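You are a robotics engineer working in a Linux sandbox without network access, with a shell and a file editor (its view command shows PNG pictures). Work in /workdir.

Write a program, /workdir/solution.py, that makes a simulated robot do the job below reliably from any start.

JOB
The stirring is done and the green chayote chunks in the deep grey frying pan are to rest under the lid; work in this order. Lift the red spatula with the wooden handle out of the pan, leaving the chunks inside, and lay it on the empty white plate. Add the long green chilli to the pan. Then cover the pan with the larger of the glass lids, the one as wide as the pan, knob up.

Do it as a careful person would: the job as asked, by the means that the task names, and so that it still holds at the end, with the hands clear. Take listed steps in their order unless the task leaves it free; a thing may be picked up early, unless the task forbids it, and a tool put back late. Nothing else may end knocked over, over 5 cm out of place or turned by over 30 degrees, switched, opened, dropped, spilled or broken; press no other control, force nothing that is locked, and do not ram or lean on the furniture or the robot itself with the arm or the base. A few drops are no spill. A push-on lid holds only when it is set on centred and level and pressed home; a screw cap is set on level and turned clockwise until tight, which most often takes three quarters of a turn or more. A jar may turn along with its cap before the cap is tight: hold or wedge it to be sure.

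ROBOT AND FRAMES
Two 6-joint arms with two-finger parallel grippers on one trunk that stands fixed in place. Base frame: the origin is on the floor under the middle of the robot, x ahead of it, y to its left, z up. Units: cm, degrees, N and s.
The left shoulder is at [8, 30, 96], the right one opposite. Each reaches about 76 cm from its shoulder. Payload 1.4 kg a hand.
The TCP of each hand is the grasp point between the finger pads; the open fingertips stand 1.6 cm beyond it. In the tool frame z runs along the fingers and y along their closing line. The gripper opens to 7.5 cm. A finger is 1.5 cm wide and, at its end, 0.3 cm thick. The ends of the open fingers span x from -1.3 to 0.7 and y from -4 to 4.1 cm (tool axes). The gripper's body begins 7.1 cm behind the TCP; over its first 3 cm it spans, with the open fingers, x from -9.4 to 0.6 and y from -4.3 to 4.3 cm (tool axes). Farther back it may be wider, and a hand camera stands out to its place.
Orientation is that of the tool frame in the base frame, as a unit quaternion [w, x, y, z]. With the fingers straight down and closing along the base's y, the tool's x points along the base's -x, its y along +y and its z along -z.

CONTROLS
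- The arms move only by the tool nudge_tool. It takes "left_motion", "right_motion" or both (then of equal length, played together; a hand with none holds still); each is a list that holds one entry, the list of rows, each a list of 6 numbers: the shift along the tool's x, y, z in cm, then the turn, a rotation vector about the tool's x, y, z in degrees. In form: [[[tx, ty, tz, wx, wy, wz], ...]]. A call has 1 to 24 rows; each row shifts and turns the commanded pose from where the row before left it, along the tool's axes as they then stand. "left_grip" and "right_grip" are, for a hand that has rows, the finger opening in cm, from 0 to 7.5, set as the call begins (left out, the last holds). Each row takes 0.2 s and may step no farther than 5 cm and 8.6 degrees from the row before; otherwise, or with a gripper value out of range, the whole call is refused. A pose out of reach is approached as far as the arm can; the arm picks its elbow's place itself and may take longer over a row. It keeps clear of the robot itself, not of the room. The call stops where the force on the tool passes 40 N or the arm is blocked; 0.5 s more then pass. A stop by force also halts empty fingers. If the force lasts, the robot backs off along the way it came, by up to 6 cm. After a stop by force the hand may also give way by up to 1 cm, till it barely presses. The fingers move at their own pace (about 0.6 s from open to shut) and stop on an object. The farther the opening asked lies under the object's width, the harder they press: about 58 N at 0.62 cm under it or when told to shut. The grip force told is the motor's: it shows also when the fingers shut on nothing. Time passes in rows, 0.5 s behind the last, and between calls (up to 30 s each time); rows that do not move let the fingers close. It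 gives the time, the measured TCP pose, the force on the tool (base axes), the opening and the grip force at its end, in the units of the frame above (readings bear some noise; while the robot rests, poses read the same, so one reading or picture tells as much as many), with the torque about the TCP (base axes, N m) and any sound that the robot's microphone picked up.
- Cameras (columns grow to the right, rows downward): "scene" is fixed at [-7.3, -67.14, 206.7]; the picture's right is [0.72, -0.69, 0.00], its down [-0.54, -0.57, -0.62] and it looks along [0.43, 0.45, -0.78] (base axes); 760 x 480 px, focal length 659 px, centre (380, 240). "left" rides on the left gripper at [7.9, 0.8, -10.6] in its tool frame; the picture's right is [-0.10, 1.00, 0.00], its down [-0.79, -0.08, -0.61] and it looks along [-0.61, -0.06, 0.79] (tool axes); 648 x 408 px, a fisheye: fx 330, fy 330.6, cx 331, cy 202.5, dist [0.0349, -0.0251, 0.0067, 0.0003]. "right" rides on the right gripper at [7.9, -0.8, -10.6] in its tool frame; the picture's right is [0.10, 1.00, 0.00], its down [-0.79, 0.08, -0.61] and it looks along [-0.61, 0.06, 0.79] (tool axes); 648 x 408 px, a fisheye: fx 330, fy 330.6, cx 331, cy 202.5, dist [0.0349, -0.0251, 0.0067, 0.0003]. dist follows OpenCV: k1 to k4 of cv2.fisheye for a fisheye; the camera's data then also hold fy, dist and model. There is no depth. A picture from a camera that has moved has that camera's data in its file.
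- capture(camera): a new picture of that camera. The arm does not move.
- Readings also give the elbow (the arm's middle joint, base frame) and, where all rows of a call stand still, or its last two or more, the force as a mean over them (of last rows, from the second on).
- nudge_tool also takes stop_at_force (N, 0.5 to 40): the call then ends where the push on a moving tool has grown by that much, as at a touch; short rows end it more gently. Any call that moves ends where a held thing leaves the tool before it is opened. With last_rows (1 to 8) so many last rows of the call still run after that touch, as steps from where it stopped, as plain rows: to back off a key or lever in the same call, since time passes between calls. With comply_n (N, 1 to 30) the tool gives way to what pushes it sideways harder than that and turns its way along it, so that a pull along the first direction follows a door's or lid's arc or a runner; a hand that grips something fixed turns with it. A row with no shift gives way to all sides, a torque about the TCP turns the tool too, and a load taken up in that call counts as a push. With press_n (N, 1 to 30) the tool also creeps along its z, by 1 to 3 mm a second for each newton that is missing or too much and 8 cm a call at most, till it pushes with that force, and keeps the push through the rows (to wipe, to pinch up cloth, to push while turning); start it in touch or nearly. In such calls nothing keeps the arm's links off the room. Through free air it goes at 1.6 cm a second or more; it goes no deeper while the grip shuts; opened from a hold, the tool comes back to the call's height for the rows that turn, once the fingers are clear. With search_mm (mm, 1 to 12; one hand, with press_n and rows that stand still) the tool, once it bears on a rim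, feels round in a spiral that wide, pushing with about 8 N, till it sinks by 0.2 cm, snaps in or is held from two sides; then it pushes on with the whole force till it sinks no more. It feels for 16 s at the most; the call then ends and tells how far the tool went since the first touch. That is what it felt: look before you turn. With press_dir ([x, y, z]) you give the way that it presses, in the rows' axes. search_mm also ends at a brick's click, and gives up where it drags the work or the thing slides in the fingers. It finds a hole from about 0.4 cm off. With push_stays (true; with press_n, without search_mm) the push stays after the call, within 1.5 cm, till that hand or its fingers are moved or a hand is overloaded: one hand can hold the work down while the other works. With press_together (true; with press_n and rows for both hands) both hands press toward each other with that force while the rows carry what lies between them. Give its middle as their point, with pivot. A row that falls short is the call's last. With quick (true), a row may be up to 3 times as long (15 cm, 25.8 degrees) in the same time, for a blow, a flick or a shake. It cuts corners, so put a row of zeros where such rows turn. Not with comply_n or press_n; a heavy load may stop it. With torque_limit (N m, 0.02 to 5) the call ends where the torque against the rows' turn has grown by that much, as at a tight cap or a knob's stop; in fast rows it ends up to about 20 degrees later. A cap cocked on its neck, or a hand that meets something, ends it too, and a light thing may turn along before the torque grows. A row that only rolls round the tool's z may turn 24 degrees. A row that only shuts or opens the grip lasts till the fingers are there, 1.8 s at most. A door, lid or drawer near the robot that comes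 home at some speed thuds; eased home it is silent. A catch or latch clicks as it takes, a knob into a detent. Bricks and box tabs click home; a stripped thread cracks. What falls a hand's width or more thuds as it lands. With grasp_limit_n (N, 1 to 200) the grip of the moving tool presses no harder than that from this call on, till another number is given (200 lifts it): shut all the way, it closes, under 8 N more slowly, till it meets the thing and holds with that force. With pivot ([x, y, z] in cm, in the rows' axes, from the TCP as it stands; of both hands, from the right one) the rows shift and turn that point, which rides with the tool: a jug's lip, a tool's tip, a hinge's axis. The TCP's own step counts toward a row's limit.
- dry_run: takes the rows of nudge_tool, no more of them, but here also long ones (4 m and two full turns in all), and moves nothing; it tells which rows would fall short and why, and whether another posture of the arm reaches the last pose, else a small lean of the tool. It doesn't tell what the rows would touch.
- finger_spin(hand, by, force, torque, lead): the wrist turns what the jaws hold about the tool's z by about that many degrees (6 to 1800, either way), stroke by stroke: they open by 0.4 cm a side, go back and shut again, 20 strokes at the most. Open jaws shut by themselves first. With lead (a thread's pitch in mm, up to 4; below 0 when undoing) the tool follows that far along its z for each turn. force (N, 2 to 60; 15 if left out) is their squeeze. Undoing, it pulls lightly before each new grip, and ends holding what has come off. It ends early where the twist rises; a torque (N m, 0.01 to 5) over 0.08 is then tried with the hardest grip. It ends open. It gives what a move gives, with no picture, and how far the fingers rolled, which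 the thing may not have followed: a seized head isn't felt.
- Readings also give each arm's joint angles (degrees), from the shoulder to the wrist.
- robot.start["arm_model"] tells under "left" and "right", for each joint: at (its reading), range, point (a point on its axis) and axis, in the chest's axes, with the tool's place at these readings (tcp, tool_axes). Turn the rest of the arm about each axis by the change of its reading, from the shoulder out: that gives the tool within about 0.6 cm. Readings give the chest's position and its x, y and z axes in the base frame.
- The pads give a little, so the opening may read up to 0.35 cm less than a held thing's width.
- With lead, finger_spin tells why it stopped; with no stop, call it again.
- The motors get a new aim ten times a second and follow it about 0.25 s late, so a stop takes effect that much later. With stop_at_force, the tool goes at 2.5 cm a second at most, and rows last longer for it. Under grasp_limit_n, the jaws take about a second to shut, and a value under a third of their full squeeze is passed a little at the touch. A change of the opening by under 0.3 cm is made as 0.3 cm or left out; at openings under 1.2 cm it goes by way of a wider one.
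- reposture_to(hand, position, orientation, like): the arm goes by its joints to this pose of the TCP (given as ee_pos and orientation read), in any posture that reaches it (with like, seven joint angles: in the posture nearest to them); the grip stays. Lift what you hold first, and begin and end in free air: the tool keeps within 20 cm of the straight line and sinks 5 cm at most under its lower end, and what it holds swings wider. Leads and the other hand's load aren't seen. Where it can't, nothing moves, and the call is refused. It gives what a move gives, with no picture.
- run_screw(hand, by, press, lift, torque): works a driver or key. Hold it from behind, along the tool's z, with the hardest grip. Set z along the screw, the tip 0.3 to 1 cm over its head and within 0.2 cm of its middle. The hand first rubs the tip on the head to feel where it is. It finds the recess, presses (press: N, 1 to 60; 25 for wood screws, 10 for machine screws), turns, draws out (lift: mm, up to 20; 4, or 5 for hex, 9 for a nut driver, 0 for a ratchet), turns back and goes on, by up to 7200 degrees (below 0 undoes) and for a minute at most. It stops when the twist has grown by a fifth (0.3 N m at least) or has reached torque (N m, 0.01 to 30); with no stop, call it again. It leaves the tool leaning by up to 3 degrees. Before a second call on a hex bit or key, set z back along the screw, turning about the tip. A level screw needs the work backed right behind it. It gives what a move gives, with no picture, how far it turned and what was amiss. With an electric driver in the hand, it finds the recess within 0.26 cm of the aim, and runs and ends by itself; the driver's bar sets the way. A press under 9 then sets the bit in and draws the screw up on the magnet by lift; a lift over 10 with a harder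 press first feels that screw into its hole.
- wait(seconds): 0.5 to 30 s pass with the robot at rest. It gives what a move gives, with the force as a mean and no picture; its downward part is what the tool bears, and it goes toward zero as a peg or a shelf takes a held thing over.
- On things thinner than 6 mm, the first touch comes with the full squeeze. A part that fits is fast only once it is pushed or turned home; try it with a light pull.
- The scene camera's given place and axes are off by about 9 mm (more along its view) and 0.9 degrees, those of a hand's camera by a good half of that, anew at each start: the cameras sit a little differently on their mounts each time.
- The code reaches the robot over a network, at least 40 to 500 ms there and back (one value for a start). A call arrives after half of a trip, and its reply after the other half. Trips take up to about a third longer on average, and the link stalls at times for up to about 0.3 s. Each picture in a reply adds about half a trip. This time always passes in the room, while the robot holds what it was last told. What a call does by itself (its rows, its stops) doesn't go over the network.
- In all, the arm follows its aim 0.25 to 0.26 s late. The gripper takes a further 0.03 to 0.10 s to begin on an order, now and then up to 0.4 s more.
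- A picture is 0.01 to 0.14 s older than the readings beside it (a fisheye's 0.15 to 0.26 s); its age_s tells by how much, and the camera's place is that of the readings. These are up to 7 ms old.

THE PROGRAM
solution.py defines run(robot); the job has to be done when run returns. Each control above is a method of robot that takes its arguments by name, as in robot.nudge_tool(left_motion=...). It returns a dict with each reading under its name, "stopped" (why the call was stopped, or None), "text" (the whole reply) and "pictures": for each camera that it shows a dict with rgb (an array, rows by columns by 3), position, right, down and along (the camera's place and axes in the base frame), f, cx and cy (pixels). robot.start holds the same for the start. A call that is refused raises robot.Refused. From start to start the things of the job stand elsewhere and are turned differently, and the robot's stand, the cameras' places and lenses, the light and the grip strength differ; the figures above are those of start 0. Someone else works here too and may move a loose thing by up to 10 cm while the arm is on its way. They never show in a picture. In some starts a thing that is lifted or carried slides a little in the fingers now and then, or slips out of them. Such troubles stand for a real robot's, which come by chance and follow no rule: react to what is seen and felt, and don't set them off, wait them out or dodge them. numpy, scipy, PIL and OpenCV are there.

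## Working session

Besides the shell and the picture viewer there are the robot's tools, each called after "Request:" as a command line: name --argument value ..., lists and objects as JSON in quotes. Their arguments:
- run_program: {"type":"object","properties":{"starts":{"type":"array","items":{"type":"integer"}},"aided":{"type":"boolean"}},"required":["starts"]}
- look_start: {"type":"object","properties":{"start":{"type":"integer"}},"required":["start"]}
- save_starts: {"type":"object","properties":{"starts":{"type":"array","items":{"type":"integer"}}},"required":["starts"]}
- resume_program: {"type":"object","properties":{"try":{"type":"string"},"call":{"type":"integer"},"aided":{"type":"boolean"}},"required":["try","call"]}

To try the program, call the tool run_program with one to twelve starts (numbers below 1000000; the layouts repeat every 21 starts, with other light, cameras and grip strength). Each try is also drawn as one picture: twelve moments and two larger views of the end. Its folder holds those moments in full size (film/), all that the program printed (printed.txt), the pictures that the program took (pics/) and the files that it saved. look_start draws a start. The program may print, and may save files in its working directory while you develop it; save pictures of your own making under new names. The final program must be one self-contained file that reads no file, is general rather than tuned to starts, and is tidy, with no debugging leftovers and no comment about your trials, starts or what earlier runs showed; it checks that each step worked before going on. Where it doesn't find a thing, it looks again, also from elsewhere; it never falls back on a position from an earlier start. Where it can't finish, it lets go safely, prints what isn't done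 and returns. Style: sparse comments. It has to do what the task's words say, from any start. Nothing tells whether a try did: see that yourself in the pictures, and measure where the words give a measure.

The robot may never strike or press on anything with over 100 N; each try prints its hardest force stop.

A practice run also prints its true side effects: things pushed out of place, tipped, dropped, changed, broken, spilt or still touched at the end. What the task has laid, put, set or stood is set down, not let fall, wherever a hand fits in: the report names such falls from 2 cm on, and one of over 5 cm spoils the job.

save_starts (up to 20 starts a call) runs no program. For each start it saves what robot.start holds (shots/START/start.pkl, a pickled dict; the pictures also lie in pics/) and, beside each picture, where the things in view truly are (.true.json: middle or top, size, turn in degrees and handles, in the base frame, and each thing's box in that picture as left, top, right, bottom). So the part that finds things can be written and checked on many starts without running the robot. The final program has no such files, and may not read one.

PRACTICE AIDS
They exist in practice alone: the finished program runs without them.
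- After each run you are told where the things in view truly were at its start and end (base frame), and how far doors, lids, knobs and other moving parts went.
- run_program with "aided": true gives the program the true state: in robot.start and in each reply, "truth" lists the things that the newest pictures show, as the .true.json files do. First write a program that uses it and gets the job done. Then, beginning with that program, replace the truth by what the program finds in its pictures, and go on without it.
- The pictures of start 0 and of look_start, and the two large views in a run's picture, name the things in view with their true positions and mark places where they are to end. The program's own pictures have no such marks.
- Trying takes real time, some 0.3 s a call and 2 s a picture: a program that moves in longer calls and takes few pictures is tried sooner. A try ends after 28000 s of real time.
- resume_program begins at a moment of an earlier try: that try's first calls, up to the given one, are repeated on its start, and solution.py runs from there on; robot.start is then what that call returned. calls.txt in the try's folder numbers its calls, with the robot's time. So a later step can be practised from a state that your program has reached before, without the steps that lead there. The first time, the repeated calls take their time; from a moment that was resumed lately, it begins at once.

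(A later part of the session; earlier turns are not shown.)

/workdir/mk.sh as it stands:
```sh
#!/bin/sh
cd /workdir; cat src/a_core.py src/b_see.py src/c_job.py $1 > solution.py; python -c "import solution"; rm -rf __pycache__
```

```bash
cd /workdir && for r in 176424 108 17; do echo "== $r"; cat runs/034_start$r/printed.txt | cut -c1-100; grep -E "^(RESULT|MISPLACED|OVERHANG|PAN_HAS_MOVED True|FIND pan)" runs/034_start$r/dbg.txt | sed 's/  */ /g'; done
```

```text
== 176424
FIND pan lllllllrrrrrrr [57.94 -3.25 90.25 36. 0. ] score 0.47 err [-0.06 -0.26 0.25 1. 0. ]
OVERHANG [-0.2 0.34] 0.39
RESULT first [ 0. -0.11 11.2 ] 0
MISPLACED [ 0.9 0.69 11.6 ] 6 accepted False
OVERHANG [0.26 0.45] 0.52
OVERHANG [1. 0.84] 1.31
OVERHANG [0.34 0.2 ] 0.39
OVERHANG [0.59 0.7 ] 0.92
RESULT [ 0.59 0.26 11.6 ] 2
MISPLACED [-0.91 0.76 11.6 ] 5 accepted False
OVERHANG [-0.6 0.5] 0.79
OVERHANG [0.09 0.25] 0.26
RESULT [ 0.09 -0.24 11.2 ] 0
OVERHANG [-1.01 -1.2 ] 1.57
MISPLACED [-0.51 -1.14 11.6 ] 6 accepted False
OVERHANG [-1.01 -1.2 ] 1.57
OVERHANG [-0.2 0.34] 0.39
RESULT [ 0.09 -0.14 11.2 ] 0
MISPLACED [ 1.19 -0.84 11.6 ] 6 accepted False
OVERHANG [ 0.68 -0.39] 0.79
OVERHANG [-0.2 0.34] 0.39
RESULT [ 0.09 -0.04 11.2 ] 0
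== 108
FIND pan lllllllrrrrrrr [58.44 -3.44 90.06 36. 0. ] score 0.45 err [ 0.44 -0.45 0.06 1. 0. ]
OVERHANG [ 0.25 -0.3 ] 0.39
RESULT first [ 0.3 -0.41 11.6 ] 2
OVERHANG [1.29 0.23] 1.31
MISPLACED [ 1.09 0.16 11.6 ] 4 accepted False
OVERHANG [0.91 0.52] 1.05
OVERHANG [-0.2 0.34] 0.39
RESULT [ 0.09 -0.14 11.2 ] 0
MISPLACED [-0.31 0.76 11.6 ] 4 accepted False
OVERHANG [-0.34 0.4 ] 0.52
OVERHANG [-0.07 0.39] 0.39
RESULT [-0.01 0.46 11.6 ] 3
OVERHANG [-0.52 -0. ] 0.52
MISPLACED [-0.81 -0.44 11.6 ] 6 accepted True
MISPLACED [-0.31 -2.04 11.7 ] 8 accepted False
OVERHANG [-0.67 -1.84] 1.96
OVERHANG [-0.45 -1.23] 1.31
OVERHANG [-0.72 -1.25] 1.44
OVERHANG [-0.1 -0.08] 0.13
RESULT [ 0.09 -0.44 11.6 ] 2
== 17
FIND pan lllllllrrrrrrr [48.31 1.56 89.94 36. 0. ] score 0.5 err [ 0.32 -0.45 -0.06 1. 0. ]
OVERHANG [-0.26 0.45] 0.52
RESULT first [-0.2 -0.01 11.6 ] 2
MISPLACED [ 0.2 0.99 11.6 ] 4 accepted False
OVERHANG [-0.22 0.61] 0.65
OVERHANG [0.07 0.39] 0.39
RESULT [ 0.29 0.56 11.6 ] 3
MISPLACED [-0.81 0.96 11.6 ] 7 accepted False
OVERHANG [-0.5 0.42] 0.65
OVERHANG [-0.3 0.25] 0.39
RESULT [-0.51 0.36 11.6 ] 4
OVERHANG [-0.45 -0.26] 0.52
MISPLACED [-0.71 -0.64 11.6 ] 4 accepted True
OVERHANG [ 0.36 -0.98] 1.05
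MISPLACED [ 0.39 -1.04 11.7 ] 4 accepted False
OVERHANG [ 0.14 -0.77] 0.79
OVERHANG [-0.3 0.25] 0.39
RESULT [ 0.09 -0.04 11.2 ] 0
```

```bash
cd /workdir && ./mk.sh && cp solution.py dev/solution_v3.py && wc -l solution.py && awk 'length>120' solution.py | wc -l && grep -n -E "pickle|open\(|dbg|truth" solution.py
```

```text
1136 solution.py
0
```

Request:
run_program --starts '[512432,554433,596434,638435,680436,722437,764438,806439,848440,890441]'

```text
start 512432: the program ran to its end; ended at 520 s after 269 calls; force stops 0; side effects: none; picture: runs/035_start512432/film.png
truly, at the start (base frame, cm): red silicone spatula middle [57.9, 5.3, 97.0], turned -90.0 degrees; side plate middle [62.2, -39.7, 91.0], turned -103.0 degrees; chilli middle [55.0, -17.0, 91.1], turned 0.0 degrees; deep frying pan middle [65.7, 7.4, 95.1], turned 35.0 degrees; glass pan lid middle [59.0, 35.0, 93.7], turned -90.0 degrees; chayote chunk middle [53.0, 11.4, 92.1], turned 172.0 degrees; chayote chunk middle [57.1, 12.9, 92.0], turned 171.0 degrees; chayote chunk middle [51.9, 9.1, 92.3], turned 171.0 degrees; chayote chunk middle [55.2, 10.1, 92.4], turned 171.0 degrees; chayote chunk middle [50.5, 6.8, 91.9], turned 171.0 degrees; chayote chunk middle [49.1, 4.9, 92.1], turned 172.0 degrees; chayote chunk middle [47.7, 4.2, 92.0], turned 171.0 degrees; chayote chunk middle [51.9, -6.6, 92.1], turned 172.0 degrees; chayote chunk middle [53.8, 6.1, 92.2], turned 171.0 degrees; chayote chunk middle [51.8, 4.7, 91.8], turned 171.0 degrees; chayote chunk middle [61.4, 12.1, 91.9], turned 170.0 degrees
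truly, at the end (base frame, cm): red silicone spatula middle [64.7, -41.3, 92.3], turned 150.0 degrees; side plate middle [62.2, -39.7, 91.0], turned -103.0 degrees; chilli middle [52.8, -0.3, 92.9], turned 58.0 degrees; deep frying pan middle [65.8, 7.3, 95.1], turned 35.0 degrees; glass pan lid middle [58.0, 1.9, 101.2], turned -125.0 degrees; chayote chunk middle [53.1, 11.4, 92.0], turned 172.0 degrees; chayote chunk middle [52.0, 9.1, 92.2], turned 171.0 degrees; chayote chunk middle [50.6, 6.8, 91.9], turned 171.0 degrees; chayote chunk middle [47.7, 4.2, 91.9], turned 170.0 degrees; chayote chunk middle [51.9, -6.6, 92.1], turned 172.0 degrees; chayote chunk middle [49.2, 5.0, 92.1], turned 172.0 degrees; chayote chunk middle [57.2, 12.8, 91.9], turned 171.0 degrees
truly, parts that move: middle burner knob turns from 0 (shut) to 170 (open) degrees: 0 at the start, 0 to 0 on the way, 0 at the end; left burner knob turns from 0 (shut) to 170 (open) degrees: 0 at the start, 0 to 0 on the way, 0 at the end; right burner knob turns from 0 (shut) to 170 (open) degrees: 0 at the start, 0 to 0 on the way, 0 at the end; kitchen scale tare button slides from 0 (shut) to 2 (open) mm: -0 at the start, -0 to -0 on the way, -0 at the end
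Trying again: stopped in row 10 (right hand): the held thing left the tool; the commanded pose is now the measured one
Trying again: stopped in row 6 (left hand): the held thing left the tool; the commanded pose is now the measured one
The spatula is on the plate, the chilli is in the pan and the lid is on.

start 554433: the program ran to its end; ended at 411 s after 237 calls; force stops 0; side effects: none; picture: runs/035_start554433/film.png
truly, at the start (base frame, cm): red silicone spatula middle [52.9, 10.3, 97.0], turned -90.0 degrees; side plate middle [58.4, -36.4, 91.0], turned 90.0 degrees; chilli middle [50.0, -12.0, 91.1], turned 0.0 degrees; deep frying pan middle [60.7, 12.4, 95.1], turned 35.0 degrees; glass pan lid middle [54.0, 40.0, 93.7], turned -90.0 degrees; chayote chunk middle [48.0, 16.4, 92.1], turned 172.0 degrees; chayote chunk middle [46.9, 14.1, 92.3], turned 171.0 degrees; chayote chunk middle [45.5, 11.8, 91.9], turned 171.0 degrees; chayote chunk middle [44.1, 9.9, 92.1], turned 172.0 degrees; chayote chunk middle [52.1, 17.9, 92.0], turned 171.0 degrees; chayote chunk middle [50.2, 15.1, 92.4], turned 171.0 degrees; chayote chunk middle [46.8, 9.7, 91.8], turned 171.0 degrees; chayote chunk middle [42.3, 6.4, 92.0], turned 174.0 degrees; chayote chunk middle [48.8, 11.1, 92.2], turned 171.0 degrees; chayote chunk middle [45.7, 7.8, 92.1], turned 174.0 degrees; chayote chunk middle [54.3, 16.9, 91.9], turned 172.0 degrees
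truly, at the end (base frame, cm): red silicone spatula middle [60.2, -35.1, 92.6], turned -155.0 degrees; side plate middle [58.4, -36.4, 91.0], turned 90.0 degrees; chilli middle [47.1, 4.2, 94.0], turned -26.0 degrees; deep frying pan middle [60.9, 12.1, 95.1], turned 34.0 degrees; glass pan lid middle [51.9, 6.7, 101.6], turned -128.0 degrees; chayote chunk middle [48.1, 16.3, 92.0], turned 171.0 degrees; chayote chunk middle [47.0, 14.1, 92.2], turned 171.0 degrees; chayote chunk middle [45.6, 11.8, 91.8], turned 171.0 degrees; chayote chunk middle [42.8, 9.2, 91.9], turned 169.0 degrees; chayote chunk middle [44.2, 9.9, 92.1], turned 174.0 degrees; chayote chunk middle [52.3, 17.7, 91.9], turned 171.0 degrees; chayote chunk middle [50.3, 14.9, 92.3], turned 170.0 degrees; chayote chunk middle [42.4, 6.4, 92.0], turned 173.0 degrees; chayote chunk middle [46.9, 9.6, 91.7], turned 171.0 degrees; chayote chunk middle [48.9, 11.0, 92.2], turned 171.0 degrees; chayote chunk middle [45.9, 7.8, 92.0], turned 174.0 degrees
truly, parts that move: middle burner knob turns from 0 (shut) to 170 (open) degrees: 0 at the start, 0 to 0 on the way, 0 at the end; left burner knob turns from 0 (shut) to 170 (open) degrees: 0 at the start, 0 to 0 on the way, 0 at the end; right burner knob turns from 0 (shut) to 170 (open) degrees: 0 at the start, 0 to 0 on the way, 0 at the end; kitchen scale tare button slides from 0 (shut) to 2 (open) mm: -0 at the start, -0 to -0 on the way, -0 at the end
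Trying again: stopped in row 8 (left hand): the held thing left the tool; the commanded pose is now the measured one
Trying again: stopped in row 4 (left hand): the held thing left the tool; the commanded pose is now the measured one
The spatula is on the plate, the chilli is in the pan and the lid is on.

start 596434: the program ran to its end; ended at 411 s after 217 calls; force stops 0; side effects: none; picture: runs/035_start596434/film.png
truly, at the start (base frame, cm): red silicone spatula middle [47.9, 5.3, 97.0], turned -90.0 degrees; side plate middle [48.6, -37.9, 91.0], turned 58.0 degrees; chilli middle [45.0, -17.0, 91.1], turned 0.0 degrees; deep frying pan middle [55.7, 7.4, 95.1], turned 35.0 degrees; glass pan lid middle [49.0, 35.0, 93.7], turned -90.0 degrees; chayote chunk middle [43.0, 11.4, 92.1], turned 172.0 degrees; chayote chunk middle [41.9, 9.1, 92.3], turned 171.0 degrees; chayote chunk middle [40.5, 6.8, 91.9], turned 171.0 degrees; chayote chunk middle [47.1, 12.9, 92.0], turned 171.0 degrees; chayote chunk middle [45.2, 10.1, 92.4], turned 171.0 degrees; chayote chunk middle [37.7, 4.2, 92.0], turned 171.0 degrees; chayote chunk middle [39.1, 4.9, 92.1], turned 172.0 degrees; chayote chunk middle [43.8, 6.1, 92.2], turned 171.0 degrees; chayote chunk middle [41.8, 4.7, 91.8], turned 171.0 degrees; chayote chunk middle [49.3, 11.9, 91.9], turned 172.0 degrees; chayote chunk middle [37.3, 1.4, 92.0], turned 174.0 degrees
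truly, at the end (base frame, cm): red silicone spatula middle [50.9, -39.6, 92.6], turned 141.0 degrees; side plate middle [48.6, -37.9, 91.0], turned 58.0 degrees; chilli middle [47.5, 1.5, 94.1], turned 36.0 degrees; deep frying pan middle [55.8, 7.3, 95.1], turned 35.0 degrees; glass pan lid middle [47.9, 1.6, 101.6], turned -132.0 degrees; chayote chunk middle [43.1, 11.4, 92.0], turned 172.0 degrees; chayote chunk middle [42.0, 9.1, 92.2], turned 171.0 degrees; chayote chunk middle [47.2, 12.8, 91.9], turned 171.0 degrees; chayote chunk middle [40.6, 6.8, 91.9], turned 171.0 degrees; chayote chunk middle [45.3, 10.1, 92.3], turned 171.0 degrees; chayote chunk middle [39.2, 5.0, 92.1], turned 172.0 degrees; chayote chunk middle [37.7, 4.2, 91.9], turned 170.0 degrees; chayote chunk middle [41.9, -6.6, 92.1], turned 172.0 degrees; chayote chunk middle [49.4, 11.9, 91.9], turned 172.0 degrees; chayote chunk middle [43.9, 6.1, 92.2], turned 171.0 degrees; chayote chunk middle [41.9, 4.6, 91.8], turned 171.0 degrees
truly, parts that move: middle burner knob turns from 0 (shut) to 170 (open) degrees: 0 at the start, 0 to 0 on the way, 0 at the end; left burner knob turns from 0 (shut) to 170 (open) degrees: 0 at the start, 0 to 0 on the way, 0 at the end; right burner knob turns from 0 (shut) to 170 (open) degrees: 0 at the start, 0 to 0 on the way, 0 at the end; kitchen scale tare button slides from 0 (shut) to 2 (open) mm: -0 at the start, -0 to -0 on the way, -0 at the end
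Trying again: stopped in row 4 (left hand): the held thing left the tool; the commanded pose is now the measured one
The spatula is on the plate, the chilli is in the pan and the lid is on.

start 638435: the program ran to its end; ended at 350 s after 186 calls; force stops 0; side effects: none; picture: runs/035_start638435/film.png
truly, at the start (base frame, cm): red silicone spatula middle [52.9, 0.3, 97.0], turned -90.0 degrees; side plate middle [55.2, -45.0, 91.0], turned -71.0 degrees; chilli middle [50.0, -22.0, 91.1], turned 0.0 degrees; deep frying pan middle [60.7, 2.4, 95.1], turned 35.0 degrees; glass pan lid middle [54.0, 30.0, 93.7], turned -90.0 degrees; chayote chunk middle [46.9, -11.6, 92.1], turned 172.0 degrees; chayote chunk middle [45.5, -8.9, 91.7], turned 171.0 degrees; chayote chunk middle [43.2, -7.8, 92.4], turned 173.0 degrees; chayote chunk middle [49.0, -8.9, 91.7], turned 173.0 degrees; chayote chunk middle [48.3, -7.0, 91.7], turned 171.0 degrees; chayote chunk middle [45.8, -4.8, 91.7], turned 172.0 degrees; chayote chunk middle [54.4, -13.1, 92.0], turned 167.0 degrees; chayote chunk middle [42.3, -3.6, 92.0], turned 174.0 degrees; chayote chunk middle [48.0, 6.4, 92.1], turned 172.0 degrees; chayote chunk middle [54.6, -10.6, 92.0], turned 168.0 degrees; chayote chunk middle [52.1, 7.9, 92.0], turned 171.0 degrees
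truly, at the end (base frame, cm): red silicone spatula middle [58.2, -46.6, 92.6], turned 160.0 degrees; side plate middle [55.2, -45.0, 91.0], turned -71.0 degrees; chilli middle [48.4, -5.4, 94.4], turned 22.0 degrees; deep frying pan middle [60.8, 2.3, 95.1], turned 35.0 degrees; glass pan lid middle [53.0, -3.3, 101.6], turned -125.0 degrees; chayote chunk middle [46.9, -11.6, 92.1], turned 172.0 degrees; chayote chunk middle [43.2, -7.8, 92.4], turned 173.0 degrees; chayote chunk middle [45.5, -8.9, 91.7], turned 171.0 degrees; chayote chunk middle [51.6, -12.8, 92.2], turned 170.0 degrees; chayote chunk middle [49.0, -8.9, 91.7], turned 173.0 degrees; chayote chunk middle [42.3, -3.6, 92.0], turned 174.0 degrees; chayote chunk middle [45.8, -4.8, 91.7], turned 172.0 degrees; chayote chunk middle [54.4, -13.1, 91.9], turned 166.0 degrees; chayote chunk middle [48.3, -7.0, 91.7], turned 171.0 degrees; chayote chunk middle [51.8, -9.7, 91.8], turned 172.0 degrees; chayote chunk middle [48.1, 6.4, 92.0], turned 172.0 degrees
truly, parts that move: middle burner knob turns from 0 (shut) to 170 (open) degrees: 0 at the start, 0 to 0 on the way, 0 at the end; left burner knob turns from 0 (shut) to 170 (open) degrees: 0 at the start, 0 to 0 on the way, 0 at the end; right burner knob turns from 0 (shut) to 170 (open) degrees: 0 at the start, 0 to 0 on the way, 0 at the end; kitchen scale tare button slides from 0 (shut) to 2 (open) mm: -0 at the start, -0 to -0 on the way, -0 at the end
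The spatula is on the plate, the chilli is in the pan and the lid is on.

start 680436: the program ran to its end; ended at 323 s after 185 calls; force stops 0; side effects: none; picture: runs/035_start680436/film.png
truly, at the start (base frame, cm): red silicone spatula middle [52.9, 5.3, 97.0], turned -90.0 degrees; side plate middle [55.3, -40.5, 91.0], turned 138.0 degrees; chilli middle [50.0, -17.0, 91.1], turned 0.0 degrees; deep frying pan middle [60.7, 7.4, 95.1], turned 35.0 degrees; glass pan lid middle [54.0, 35.0, 93.7], turned -90.0 degrees; chayote chunk middle [48.0, 11.4, 92.1], turned 172.0 degrees; chayote chunk middle [46.9, 9.1, 92.3], turned 171.0 degrees; chayote chunk middle [52.1, 12.9, 92.0], turned 171.0 degrees; chayote chunk middle [45.5, 6.8, 91.9], turned 171.0 degrees; chayote chunk middle [50.2, 10.1, 92.4], turned 171.0 degrees; chayote chunk middle [42.7, 4.2, 92.0], turned 171.0 degrees; chayote chunk middle [44.1, 4.9, 92.1], turned 172.0 degrees; chayote chunk middle [46.9, -6.6, 92.1], turned 172.0 degrees; chayote chunk middle [48.8, 6.1, 92.2], turned 171.0 degrees; chayote chunk middle [54.3, 11.9, 91.9], turned 172.0 degrees; chayote chunk middle [46.8, 4.7, 91.8], turned 171.0 degrees
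truly, at the end (base frame, cm): red silicone spatula middle [58.7, -41.4, 92.6], turned 161.0 degrees; side plate middle [55.3, -40.5, 91.0], turned 138.0 degrees; chilli middle [48.4, 0.7, 93.7], turned 19.0 degrees; deep frying pan middle [60.8, 7.3, 95.1], turned 34.0 degrees; glass pan lid middle [53.1, 1.9, 101.5], turned -129.0 degrees; chayote chunk middle [48.1, 11.4, 92.0], turned 172.0 degrees; chayote chunk middle [47.0, 9.1, 92.2], turned 171.0 degrees; chayote chunk middle [45.6, 6.8, 91.9], turned 171.0 degrees; chayote chunk middle [52.3, 12.8, 91.9], turned 171.0 degrees; chayote chunk middle [46.9, -6.6, 92.1], turned 172.0 degrees; chayote chunk middle [42.8, 4.2, 91.9], turned 170.0 degrees; chayote chunk middle [44.2, 4.9, 92.1], turned 172.0 degrees; chayote chunk middle [50.3, 10.0, 92.3], turned 171.0 degrees; chayote chunk middle [43.2, -2.8, 92.4], turned 173.0 degrees; chayote chunk middle [45.6, -3.9, 91.7], turned 171.0 degrees; chayote chunk middle [42.3, 1.5, 92.0], turned 174.0 degrees
truly, parts that move: middle burner knob turns from 0 (shut) to 170 (open) degrees: 0 at the start, 0 to 0 on the way, 0 at the end; left burner knob turns from 0 (shut) to 170 (open) degrees: 0 at the start, 0 to 0 on the way, 0 at the end; right burner knob turns from 0 (shut) to 170 (open) degrees: 0 at the start, 0 to 0 on the way, 0 at the end; kitchen scale tare button slides from 0 (shut) to 2 (open) mm: -0 at the start, -0 to -0 on the way, -0 at the end
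The spatula is on the plate, the chilli is in the pan and the lid is on.

start 722437: the program ran to its end; ended at 442 s after 221 calls; force stops 0; side effects: none; picture: runs/035_start722437/film.png
truly, at the start (base frame, cm): red silicone spatula middle [47.9, 5.3, 97.0], turned -90.0 degrees; side plate middle [47.3, -42.3, 91.0], turned 114.0 degrees; chilli middle [45.0, -17.0, 91.1], turned 0.0 degrees; deep frying pan middle [55.7, 7.4, 95.1], turned 35.0 degrees; glass pan lid middle [49.0, 35.0, 93.7], turned -90.0 degrees; chayote chunk middle [43.0, 11.4, 92.1], turned 172.0 degrees; chayote chunk middle [41.9, 9.1, 92.3], turned 171.0 degrees; chayote chunk middle [40.5, 6.8, 91.9], turned 171.0 degrees; chayote chunk middle [47.1, 12.9, 92.0], turned 171.0 degrees; chayote chunk middle [45.2, 10.1, 92.4], turned 171.0 degrees; chayote chunk middle [39.1, 4.9, 92.1], turned 172.0 degrees; chayote chunk middle [37.7, 4.2, 92.0], turned 171.0 degrees; chayote chunk middle [43.8, 6.1, 92.2], turned 171.0 degrees; chayote chunk middle [41.8, 4.7, 91.8], turned 171.0 degrees; chayote chunk middle [49.3, 11.9, 91.9], turned 172.0 degrees; chayote chunk middle [37.3, 1.4, 92.0], turned 174.0 degrees
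truly, at the end (base frame, cm): red silicone spatula middle [50.0, -43.7, 92.6], turned 151.0 degrees; side plate middle [47.3, -42.3, 91.0], turned 114.0 degrees; chilli middle [43.5, -1.2, 94.1], turned 33.0 degrees; deep frying pan middle [55.8, 7.3, 95.1], turned 35.0 degrees; glass pan lid middle [47.6, 2.0, 101.7], turned -130.0 degrees; chayote chunk middle [43.1, 11.4, 92.0], turned 172.0 degrees; chayote chunk middle [42.0, 9.1, 92.2], turned 171.0 degrees; chayote chunk middle [47.2, 12.8, 91.9], turned 171.0 degrees; chayote chunk middle [40.6, 6.8, 91.9], turned 171.0 degrees; chayote chunk middle [45.2, 10.1, 92.3], turned 171.0 degrees; chayote chunk middle [39.1, 4.9, 92.1], turned 172.0 degrees; chayote chunk middle [37.7, 4.2, 91.9], turned 171.0 degrees; chayote chunk middle [49.4, 11.9, 91.9], turned 172.0 degrees; chayote chunk middle [41.9, -6.6, 92.1], turned 172.0 degrees; chayote chunk middle [45.0, 7.1, 91.5], turned 171.0 degrees; chayote chunk middle [43.8, 6.1, 92.2], turned 171.0 degrees
truly, parts that move: middle burner knob turns from 0 (shut) to 170 (open) degrees: 0 at the start, 0 to 0 on the way, 0 at the end; left burner knob turns from 0 (shut) to 170 (open) degrees: 0 at the start, 0 to 0 on the way, 0 at the end; right burner knob turns from 0 (shut) to 170 (open) degrees: 0 at the start, 0 to 0 on the way, 0 at the end; kitchen scale tare button slides from 0 (shut) to 2 (open) mm: -0 at the start, -0 to -0 on the way, -0 at the end
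Trying again: stopped in row 4 (left hand): the held thing left the tool; the commanded pose is now the measured one
The spatula is on the plate, the chilli is in the pan and the lid is on.

start 764438: the program ran to its end; ended at 343 s after 200 calls; force stops 0; side effects: none; picture: runs/035_start764438/film.png
truly, at the start (base frame, cm): red silicone spatula middle [47.9, 5.3, 97.0], turned -90.0 degrees; side plate middle [49.5, -42.8, 91.0], turned 41.0 degrees; chilli middle [45.0, -17.0, 91.1], turned 0.0 degrees; deep frying pan middle [55.7, 7.4, 95.1], turned 35.0 degrees; glass pan lid middle [49.0, 35.0, 93.7], turned -90.0 degrees; chayote chunk middle [43.0, 11.4, 92.1], turned 172.0 degrees; chayote chunk middle [41.9, 9.1, 92.3], turned 171.0 degrees; chayote chunk middle [40.5, 6.8, 91.9], turned 171.0 degrees; chayote chunk middle [47.1, 12.9, 92.0], turned 171.0 degrees; chayote chunk middle [45.2, 10.1, 92.4], turned 171.0 degrees; chayote chunk middle [37.7, 4.2, 92.0], turned 171.0 degrees; chayote chunk middle [39.1, 4.9, 92.1], turned 172.0 degrees; chayote chunk middle [43.8, 6.1, 92.2], turned 171.0 degrees; chayote chunk middle [41.8, 4.7, 91.8], turned 171.0 degrees; chayote chunk middle [37.3, 1.4, 92.0], turned 174.0 degrees; chayote chunk middle [40.7, 2.8, 92.1], turned 174.0 degrees
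truly, at the end (base frame, cm): red silicone spatula middle [51.9, -44.6, 92.6], turned 150.0 degrees; side plate middle [49.5, -42.8, 91.0], turned 41.0 degrees; chilli middle [43.4, -1.4, 94.0], turned 31.0 degrees; deep frying pan middle [55.8, 7.3, 95.1], turned 35.0 degrees; glass pan lid middle [48.0, 1.7, 101.6], turned -123.0 degrees; chayote chunk middle [43.1, 11.4, 92.0], turned 172.0 degrees; chayote chunk middle [42.0, 9.1, 92.2], turned 171.0 degrees; chayote chunk middle [41.9, -6.6, 92.1], turned 172.0 degrees; chayote chunk middle [47.2, 12.8, 91.9], turned 171.0 degrees; chayote chunk middle [40.6, 6.8, 91.9], turned 171.0 degrees; chayote chunk middle [45.2, 10.1, 92.3], turned 171.0 degrees; chayote chunk middle [46.7, -7.8, 92.2], turned 170.0 degrees; chayote chunk middle [40.5, -3.9, 91.7], turned 171.0 degrees; chayote chunk middle [39.1, 4.9, 92.1], turned 172.0 degrees; chayote chunk middle [37.7, 4.2, 91.9], turned 170.0 degrees; chayote chunk middle [38.2, -2.8, 92.4], turned 173.0 degrees
truly, parts that move: middle burner knob turns from 0 (shut) to 170 (open) degrees: 0 at the start, 0 to 0 on the way, 0 at the end; left burner knob turns from 0 (shut) to 170 (open) degrees: 0 at the start, 0 to 0 on the way, 0 at the end; right burner knob turns from 0 (shut) to 170 (open) degrees: 0 at the start, 0 to 0 on the way, 0 at the end; kitchen scale tare button slides from 0 (shut) to 2 (open) mm: -0 at the start, -0 to -0 on the way, -0 at the end
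The spatula is on the plate, the chilli is in the pan and the lid is on.

start 806439: the program ran to its end; ended at 380 s after 184 calls; force stops 0; side effects: none; picture: runs/035_start806439/film.png
truly, at the start (base frame, cm): red silicone spatula middle [52.9, 10.3, 97.0], turned -90.0 degrees; side plate middle [52.0, -36.4, 91.0], turned 36.0 degrees; chilli middle [50.0, -12.0, 91.1], turned 0.0 degrees; deep frying pan middle [60.7, 12.4, 95.1], turned 35.0 degrees; glass pan lid middle [54.0, 40.0, 93.7], turned -90.0 degrees; chayote chunk middle [48.0, 16.4, 92.1], turned 172.0 degrees; chayote chunk middle [46.9, 14.1, 92.3], turned 171.0 degrees; chayote chunk middle [45.5, 11.8, 91.9], turned 171.0 degrees; chayote chunk middle [42.7, 9.2, 92.0], turned 171.0 degrees; chayote chunk middle [44.1, 9.9, 92.1], turned 172.0 degrees; chayote chunk middle [52.1, 17.9, 92.0], turned 171.0 degrees; chayote chunk middle [50.2, 15.1, 92.4], turned 171.0 degrees; chayote chunk middle [46.8, 9.7, 91.8], turned 171.0 degrees; chayote chunk middle [42.3, 6.4, 92.0], turned 174.0 degrees; chayote chunk middle [48.8, 11.1, 92.2], turned 171.0 degrees; chayote chunk middle [45.7, 7.8, 92.1], turned 174.0 degrees
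truly, at the end (base frame, cm): red silicone spatula middle [54.4, -37.5, 92.6], turned 153.0 degrees; side plate middle [52.0, -36.4, 91.0], turned 36.0 degrees; chilli middle [49.1, 3.8, 94.2], turned 37.0 degrees; deep frying pan middle [60.8, 12.3, 95.1], turned 35.0 degrees; glass pan lid middle [52.9, 6.8, 101.6], turned -128.0 degrees; chayote chunk middle [48.1, 16.4, 92.0], turned 172.0 degrees; chayote chunk middle [47.0, 14.1, 92.2], turned 171.0 degrees; chayote chunk middle [45.6, 11.8, 91.9], turned 171.0 degrees; chayote chunk middle [42.7, 9.2, 91.9], turned 170.0 degrees; chayote chunk middle [44.1, 9.9, 92.1], turned 172.0 degrees; chayote chunk middle [52.2, 17.8, 91.9], turned 171.0 degrees; chayote chunk middle [50.2, 15.1, 92.3], turned 171.0 degrees; chayote chunk middle [42.3, 6.5, 92.0], turned 174.0 degrees; chayote chunk middle [46.9, 9.6, 91.8], turned 171.0 degrees; chayote chunk middle [48.9, 11.1, 92.2], turned 171.0 degrees; chayote chunk middle [45.8, 7.8, 92.1], turned 174.0 degrees
truly, parts that move: middle burner knob turns from 0 (shut) to 170 (open) degrees: 0 at the start, 0 to 0 on the way, 0 at the end; left burner knob turns from 0 (shut) to 170 (open) degrees: 0 at the start, 0 to 0 on the way, 0 at the end; right burner knob turns from 0 (shut) to 170 (open) degrees: 0 at the start, 0 to 0 on the way, 0 at the end; kitchen scale tare button slides from 0 (shut) to 2 (open) mm: -0 at the start, -0 to -0 on the way, -0 at the end
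The spatula is on the plate, the chilli is in the pan and the lid is on.

start 848440: the program ran to its end; ended at 329 s after 189 calls; force stops 0; side effects: none; picture: runs/035_start848440/film.png
truly, at the start (base frame, cm): red silicone spatula middle [52.9, 10.3, 97.0], turned -90.0 degrees; side plate middle [57.5, -32.0, 91.0], turned -79.0 degrees; chilli middle [50.0, -12.0, 91.1], turned 0.0 degrees; deep frying pan middle [60.7, 12.4, 95.1], turned 35.0 degrees; glass pan lid middle [54.0, 40.0, 93.7], turned -90.0 degrees; chayote chunk middle [48.0, 16.4, 92.1], turned 172.0 degrees; chayote chunk middle [46.9, 14.1, 92.3], turned 171.0 degrees; chayote chunk middle [45.5, 11.8, 91.9], turned 171.0 degrees; chayote chunk middle [42.7, 9.2, 92.0], turned 171.0 degrees; chayote chunk middle [44.1, 9.9, 92.1], turned 172.0 degrees; chayote chunk middle [52.1, 17.9, 92.0], turned 171.0 degrees; chayote chunk middle [50.2, 15.1, 92.4], turned 171.0 degrees; chayote chunk middle [50.0, 12.2, 91.5], turned 171.0 degrees; chayote chunk middle [46.8, 9.7, 91.8], turned 171.0 degrees; chayote chunk middle [42.3, 6.4, 92.0], turned 174.0 degrees; chayote chunk middle [48.8, 11.1, 92.2], turned 171.0 degrees
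truly, at the end (base frame, cm): red silicone spatula middle [60.6, -31.7, 92.6], turned -177.0 degrees; side plate middle [57.5, -32.0, 91.0], turned -79.0 degrees; chilli middle [47.5, 3.8, 94.4], turned -25.0 degrees; deep frying pan middle [60.8, 12.2, 95.1], turned 35.0 degrees; glass pan lid middle [53.5, 7.3, 101.7], turned -125.0 degrees; chayote chunk middle [48.0, 16.2, 91.9], turned 172.0 degrees; chayote chunk middle [47.0, 14.0, 92.2], turned 171.0 degrees; chayote chunk middle [45.6, 11.7, 91.9], turned 171.0 degrees; chayote chunk middle [42.7, 9.1, 91.9], turned 171.0 degrees; chayote chunk middle [44.1, 9.9, 92.1], turned 173.0 degrees; chayote chunk middle [52.2, 17.6, 91.8], turned 171.0 degrees; chayote chunk middle [50.2, 14.8, 92.3], turned 170.0 degrees; chayote chunk middle [42.3, 6.3, 92.0], turned 174.0 degrees; chayote chunk middle [46.9, 9.5, 91.8], turned 171.0 degrees; chayote chunk middle [48.9, 11.0, 92.2], turned 172.0 degrees; chayote chunk middle [50.1, 11.9, 91.5], turned 172.0 degrees
truly, parts that move: middle burner knob turns from 0 (shut) to 170 (open) degrees: 0 at the start, 0 to 0 on the way, 0 at the end; left burner knob turns from 0 (shut) to 170 (open) degrees: 0 at the start, 0 to 0 on the way, 0 at the end; kitchen scale tare button slides from 0 (shut) to 2 (open) mm: -0 at the start, -0 to -0 on the way, -0 at the end
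The spatula is on the plate, the chilli is in the pan and the lid is on.

start 890441: the program ran to its end; ended at 317 s after 181 calls; force stops 0; side effects: none; picture: runs/035_start890441/film.png
truly, at the start (base frame, cm): red silicone spatula middle [57.9, 10.3, 97.0], turned -90.0 degrees; side plate middle [58.9, -29.3, 91.0], turned 16.0 degrees; chilli middle [55.0, -12.0, 91.1], turned 0.0 degrees; deep frying pan middle [65.7, 12.4, 95.1], turned 35.0 degrees; glass pan lid middle [59.0, 40.0, 93.7], turned -90.0 degrees; chayote chunk middle [53.0, 16.4, 92.1], turned 172.0 degrees; chayote chunk middle [51.9, 14.1, 92.3], turned 171.0 degrees; chayote chunk middle [50.5, 11.8, 91.9], turned 171.0 degrees; chayote chunk middle [57.1, 17.9, 92.0], turned 171.0 degrees; chayote chunk middle [55.2, 15.1, 92.4], turned 171.0 degrees; chayote chunk middle [47.7, 9.2, 92.0], turned 171.0 degrees; chayote chunk middle [49.1, 9.9, 92.1], turned 172.0 degrees; chayote chunk middle [55.0, 12.2, 91.5], turned 171.0 degrees; chayote chunk middle [53.8, 11.1, 92.2], turned 171.0 degrees; chayote chunk middle [51.8, 9.7, 91.8], turned 171.0 degrees; chayote chunk middle [59.3, 16.9, 91.9], turned 172.0 degrees
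truly, at the end (base frame, cm): red silicone spatula middle [58.4, -26.8, 92.6], turned -104.0 degrees; side plate middle [58.9, -29.3, 91.0], turned 16.0 degrees; chilli middle [53.0, 3.0, 94.0], turned 88.0 degrees; deep frying pan middle [65.8, 12.3, 95.1], turned 34.0 degrees; glass pan lid middle [58.3, 6.5, 101.6], turned -123.0 degrees; chayote chunk middle [53.1, 16.4, 92.0], turned 172.0 degrees; chayote chunk middle [47.7, 9.3, 91.9], turned 170.0 degrees; chayote chunk middle [52.0, 14.1, 92.2], turned 171.0 degrees; chayote chunk middle [50.6, 11.8, 91.9], turned 171.0 degrees; chayote chunk middle [49.2, 10.0, 92.1], turned 172.0 degrees; chayote chunk middle [47.3, 6.5, 92.0], turned 174.0 degrees; chayote chunk middle [55.3, 15.1, 92.3], turned 171.0 degrees; chayote chunk middle [57.3, 17.8, 91.9], turned 171.0 degrees; chayote chunk middle [51.9, 9.7, 91.8], turned 171.0 degrees; chayote chunk middle [53.9, 11.1, 92.2], turned 171.0 degrees; chayote chunk middle [50.8, 7.9, 92.1], turned 174.0 degrees
truly, parts that move: middle burner knob turns from 0 (shut) to 170 (open) degrees: 0 at the start, 0 to 0 on the way, 0 at the end; left burner knob turns from 0 (shut) to 170 (open) degrees: 0 at the start, 0 to 0 on the way, 0 at the end; kitchen scale tare button slides from 0 (shut) to 2 (open) mm: -0 at the start, -0 to -0 on the way, -0 at the end
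The spatula is on the plate, the chilli is in the pan and the lid is on.
```

View /workdir/runs/035_start554433/film.png

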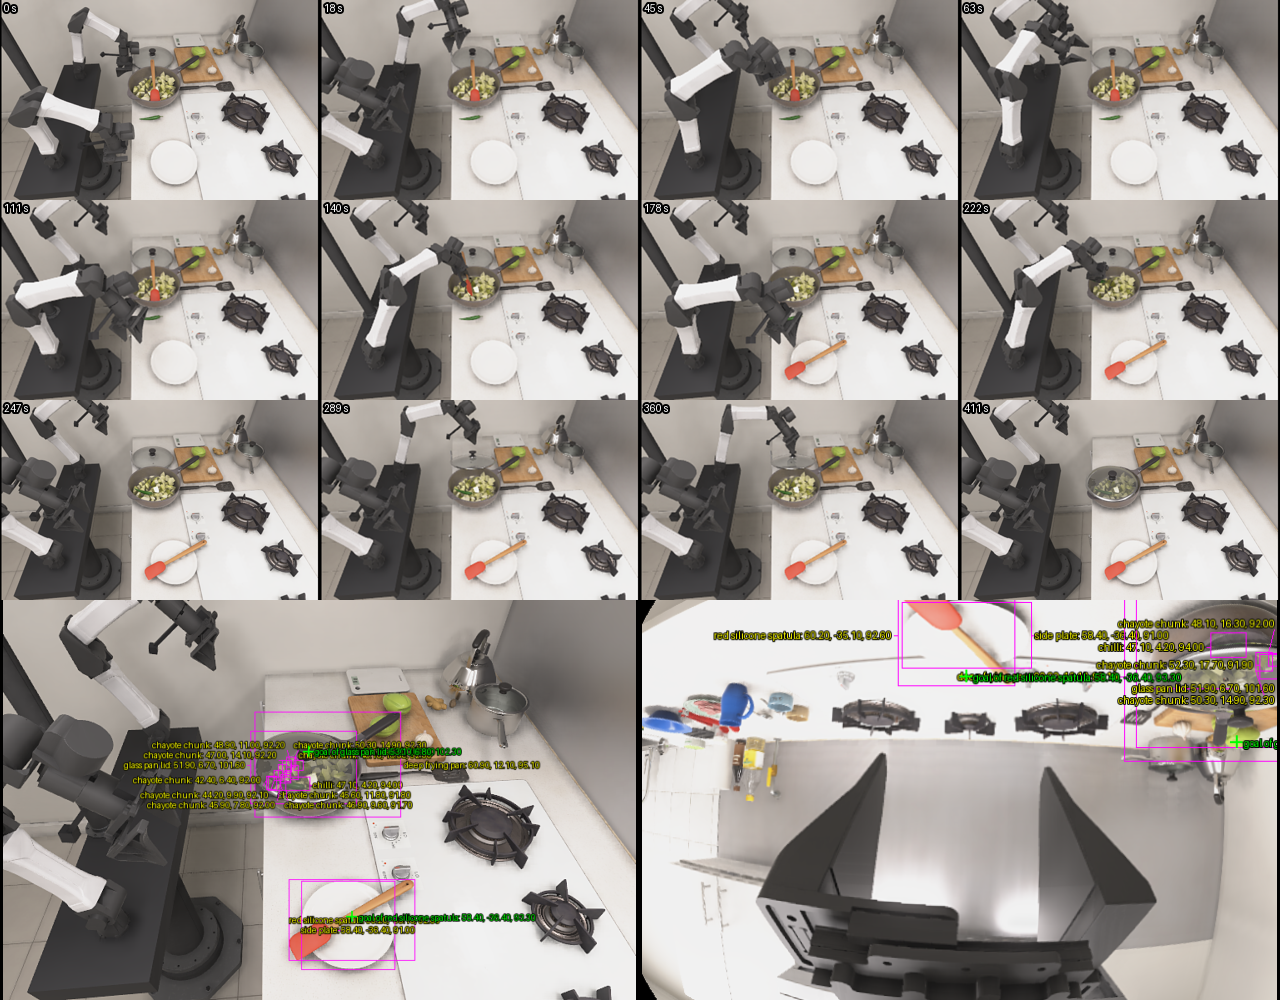

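```bash
cd /workdir && grep -B7 -A2 "left hand): the held thing" runs/0[123]*/dbg.txt | sed 's/runs.//; s/.dbg.txt.//; s/  */ /g; s/; the commanded pose is now the measured one//; s/ sag.*//' | cut -c1-200; ./mk.sh src/z_dev.py
```

```text
013_start19 #165 t284.8 l4 [54.37, 43.13, 97.52] F [5 2 3] g 7.5 0 
013_start19 #166 t285.5 l1 [54.3, 43.21, 97.1] F [0 0 2] g 7.5 0 
013_start19 #167 t286.3 l1 [54.34, 43.12, 96.79] F [1 1 1] g 7.5 0 
013_start19REACH_FOR lid [54.36 43.06 95.97] [ 0.04 -0.02 -0.01]
013_start19> take lid
013_start19 #168 t288.5 l7 [54.32, 43.17, 96.74] F [-4 -1 0] g 4.46 60 
013_start19 #169 t290.6 l8 [54.42, 43.05, 96.98] F [ 2 0 -5] g 4.46 60 
013_start19 #170 t292.5 l4 [55.93, 43.5, 101.12] F [2 1 1] g 0.0 46 stopped in row 4 (left hand): the held thing left the tool | lid [54.3, 42.9, 93.7] y-89 t0 z90.0 | chayote [85.0, 39.0, 95.5] y-65 
013_start19EXC carry Mishap('stopped in row 4 (left hand): the held thing left the tool')
013_start19EXC move_lid Mishap('stopped in row 4 (left hand): the held thing left the tool')
013_start19> recover
013_start19> let_go
--
013_start22 #160 t279.8 l1 [48.76, 34.95, 96.77] F [ 0 -1 2] g 7.5 0 
013_start22REACH_FOR lid [48.58 34.93 96.18] [ 0.01 -0.03 0.13]
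013_start22> take lid
013_start22 #161 t282.0 l7 [48.74, 35.08, 96.73] F [-3 0 0] g 4.5 57 
013_start22 #162 t284.0 l7 [48.83, 35.05, 96.91] F [-2 -1 -5] g 4.5 56 
013_start22 #163 t285.4 l4 [48.66, 34.92, 98.21] F [ -4 -1 -10] g 4.5 57 | lid [48.8, 34.9, 95.0] y-90 t1 z91.0
013_start22CARRY [-0.08 -0.06 -0.41]
013_start22 #164 t288.1 l9 [50.14, 35.22, 110.42] F [0 1 0] g 0.0 43 stopped in row 9 (left hand): the held thing left the tool | lid [48.8, 34.8, 93.7] y-91 t0 z90.0 | chayote [74.0, 22.1, 95.2] y-15
013_start22EXC carry Mishap('stopped in row 9 (left hand): the held thing left the tool')
013_start22EXC move_lid Mishap('stopped in row 9 (left hand): the held thing left the tool')
013_start22> recover
013_start22> let_go
--
013_start22 #204 t350.9 l1 [46.51, 36.99, 96.56] F [-1 0 2] g 7.5 0 
013_start22REACH_FOR lid [46.28 36.94 95.99] [ 0.04 -0.02 0. ]
013_start22> take lid
013_start22 #205 t353.1 l7 [46.51, 37.1, 96.46] F [-2 0 2] g 4.45 57 
013_start22 #206 t355.1 l7 [46.56, 37.14, 96.58] F [-2 -1 -7] g 4.45 57 
013_start22 #207 t356.5 l4 [46.32, 36.98, 97.85] F [ -2 -1 -10] g 4.45 57 | lid [46.3, 36.9, 94.9] y-91 t1 z90.9
013_start22CARRY [-0.15 -0.03 -0.69]
013_start22 #208 t358.6 l10 [48.12, 37.4, 105.38] F [ 0 1 -1] g 0.0 41 stopped in row 5 (left hand): the held thing left the tool | lid [46.2, 36.9, 93.7] y-91 t0 z90.0
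013_start22EXC carry Mishap('stopped in row 5 (left hand): the held thing left the tool')
013_start22EXC move_lid Mishap('stopped in row 5 (left hand): the held thing left the tool')
013_start22> recover
013_start22> let_go
--
014_start32 #162 t289.8 l1 [58.17, 35.19, 96.06] F [-1 -1 1] g 7.5 0 
014_start32REACH_FOR lid [58.02 35.24 96.12] [-0.07 0.01 0.05]
014_start32> take lid
014_start32 #163 t292.1 l7 [58.19, 35.23, 96.08] F [-2 -1 1] g 4.5 51 
014_start32 #164 t294.6 l9 [58.27, 35.18, 96.3] F [-5 -1 -8] g 4.5 50 
014_start32 #165 t296.1 l4 [57.82, 35.17, 97.04] F [-11 -3 -11] g 4.5 51 | lid [58.5, 34.9, 94.4] y-90 t2 z90.2
014_start32CARRY [-0.42 -0.01 -0.98]
014_start32 #166 t299.2 l10 [59.73, 35.33, 110.88] F [1 0 0] g 0.0 35 heard: thud stopped in row 10 (left hand): the held thing left the tool | lid [58.7, 34.8, 93.7] y-90 t0 z90.0 | chayote [84.0, 22
014_start32EXC carry Mishap('stopped in row 10 (left hand): the held thing left the tool')
014_start32EXC move_lid Mishap('stopped in row 10 (left hand): the held thing left the tool')
014_start32> recover
014_start32> let_go
--
016_start3 #117 t232.8 l2 [58.31, 30.13, 95.47] F [-3 -1 -1] g 7.51 0 
016_start3REACH_FOR lid [58.38 30.24 95.56] [-0.17 0.05 0.03]
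016_start3> take lid
016_start3 #118 t235.4 l7 [58.31, 30.13, 95.48] F [-3 0 -1] g 4.5 58 
016_start3 #119 t238.1 l9 [58.39, 30.07, 95.68] F [ 2 -1 -5] g 4.5 58 
016_start3 #120 t239.8 l4 [58.07, 29.99, 96.34] F [ 1 0 -8] g 4.5 58 | lid [58.6, 30.0, 94.2] y-90 t2 z90.1
016_start3CARRY [-0.4 -0.09 -1.11]
016_start3 #121 t242.2 l10 [60.33, 29.99, 108.34] F [0 0 1] g 0.0 42 stopped in row 6 (left hand): the held thing left the tool | lid [58.7, 30.0, 93.7] y-90 t0 z90.0 | chayote [84.0, 17.1, 95.2] y-15
016_start3EXC carry Mishap('stopped in row 6 (left hand): the held thing left the tool')
016_start3EXC move_lid Mishap('stopped in row 6 (left hand): the held thing left the tool')
016_start3> recover
016_start3> let_go
--
016_start3 #398 t801.7 l1 [57.53, 29.38, 95.27] F [-4 1 -1] g 7.49 0 
016_start3REACH_FOR lid [57.6 29.48 95.36] [-0.07 0.09 -0.1 ]
016_start3> take lid
016_start3 #399 t804.6 l7 [57.65, 29.38, 95.4] F [-3 0 -1] g 4.43 58 
016_start3 #400 t807.2 l9 [57.74, 29.29, 95.62] F [-1 0 -6] g 4.43 58 
016_start3 #401 t808.9 l4 [57.47, 29.19, 96.16] F [ -2 0 -10] g 4.43 58 | lid [57.8, 29.2, 94.1] y-94 t2 z90.0
016_start3CARRY [-0.13 -0.1 -1.22]
016_start3 #402 t812.4 l10 [58.74, 29.23, 112.1] F [0 0 1] g 0.0 44 stopped in row 10 (left hand): the held thing left the tool | lid [57.7, 30.0, 93.7] y-95 t0 z90.0
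016_start3EXC carry Mishap('stopped in row 10 (left hand): the held thing left the tool')
016_start3EXC move_lid Mishap('stopped in row 10 (left hand): the held thing left the tool')
016_start3> recover
016_start3> let_go
--
031_start1111 #160 t290.9 l1 [53.74, 40.2, 97.03] F [3 0 3] g 7.49 0 
031_start1111REACH_FOR lid [53.72 40.25 96.32] [ 0.02 -0.04 0.23]
031_start1111> take lid
031_start1111 #161 t293.1 l7 [53.73, 40.23, 96.98] F [-3 0 0] g 4.49 60 
031_start1111 #162 t295.2 l8 [53.8, 40.16, 97.19] F [-6 -1 -8] g 4.49 60 
031_start1111 #163 t296.6 l4 [53.62, 40.2, 98.53] F [-4 0 -8] g 4.49 60 | lid [53.8, 40.0, 95.0] y-90 t1 z91.1
031_start1111CARRY [-0.11 -0.05 -0.26]
031_start1111 #164 t298.7 l9 [55.54, 40.53, 107.42] F [0 0 1] g 0.0 46 stopped in row 6 (left hand): the held thing left the tool | lid [54.4, 40.1, 93.7] y-90 t0 z90.0 | chayote [79.0, 27.1, 95.2] y-
031_start1111EXC carry Mishap('stopped in row 6 (left hand): the held thing left the tool')
031_start1111EXC move_lid Mishap('stopped in row 6 (left hand): the held thing left the tool')
031_start1111> recover
031_start1111> let_go
```

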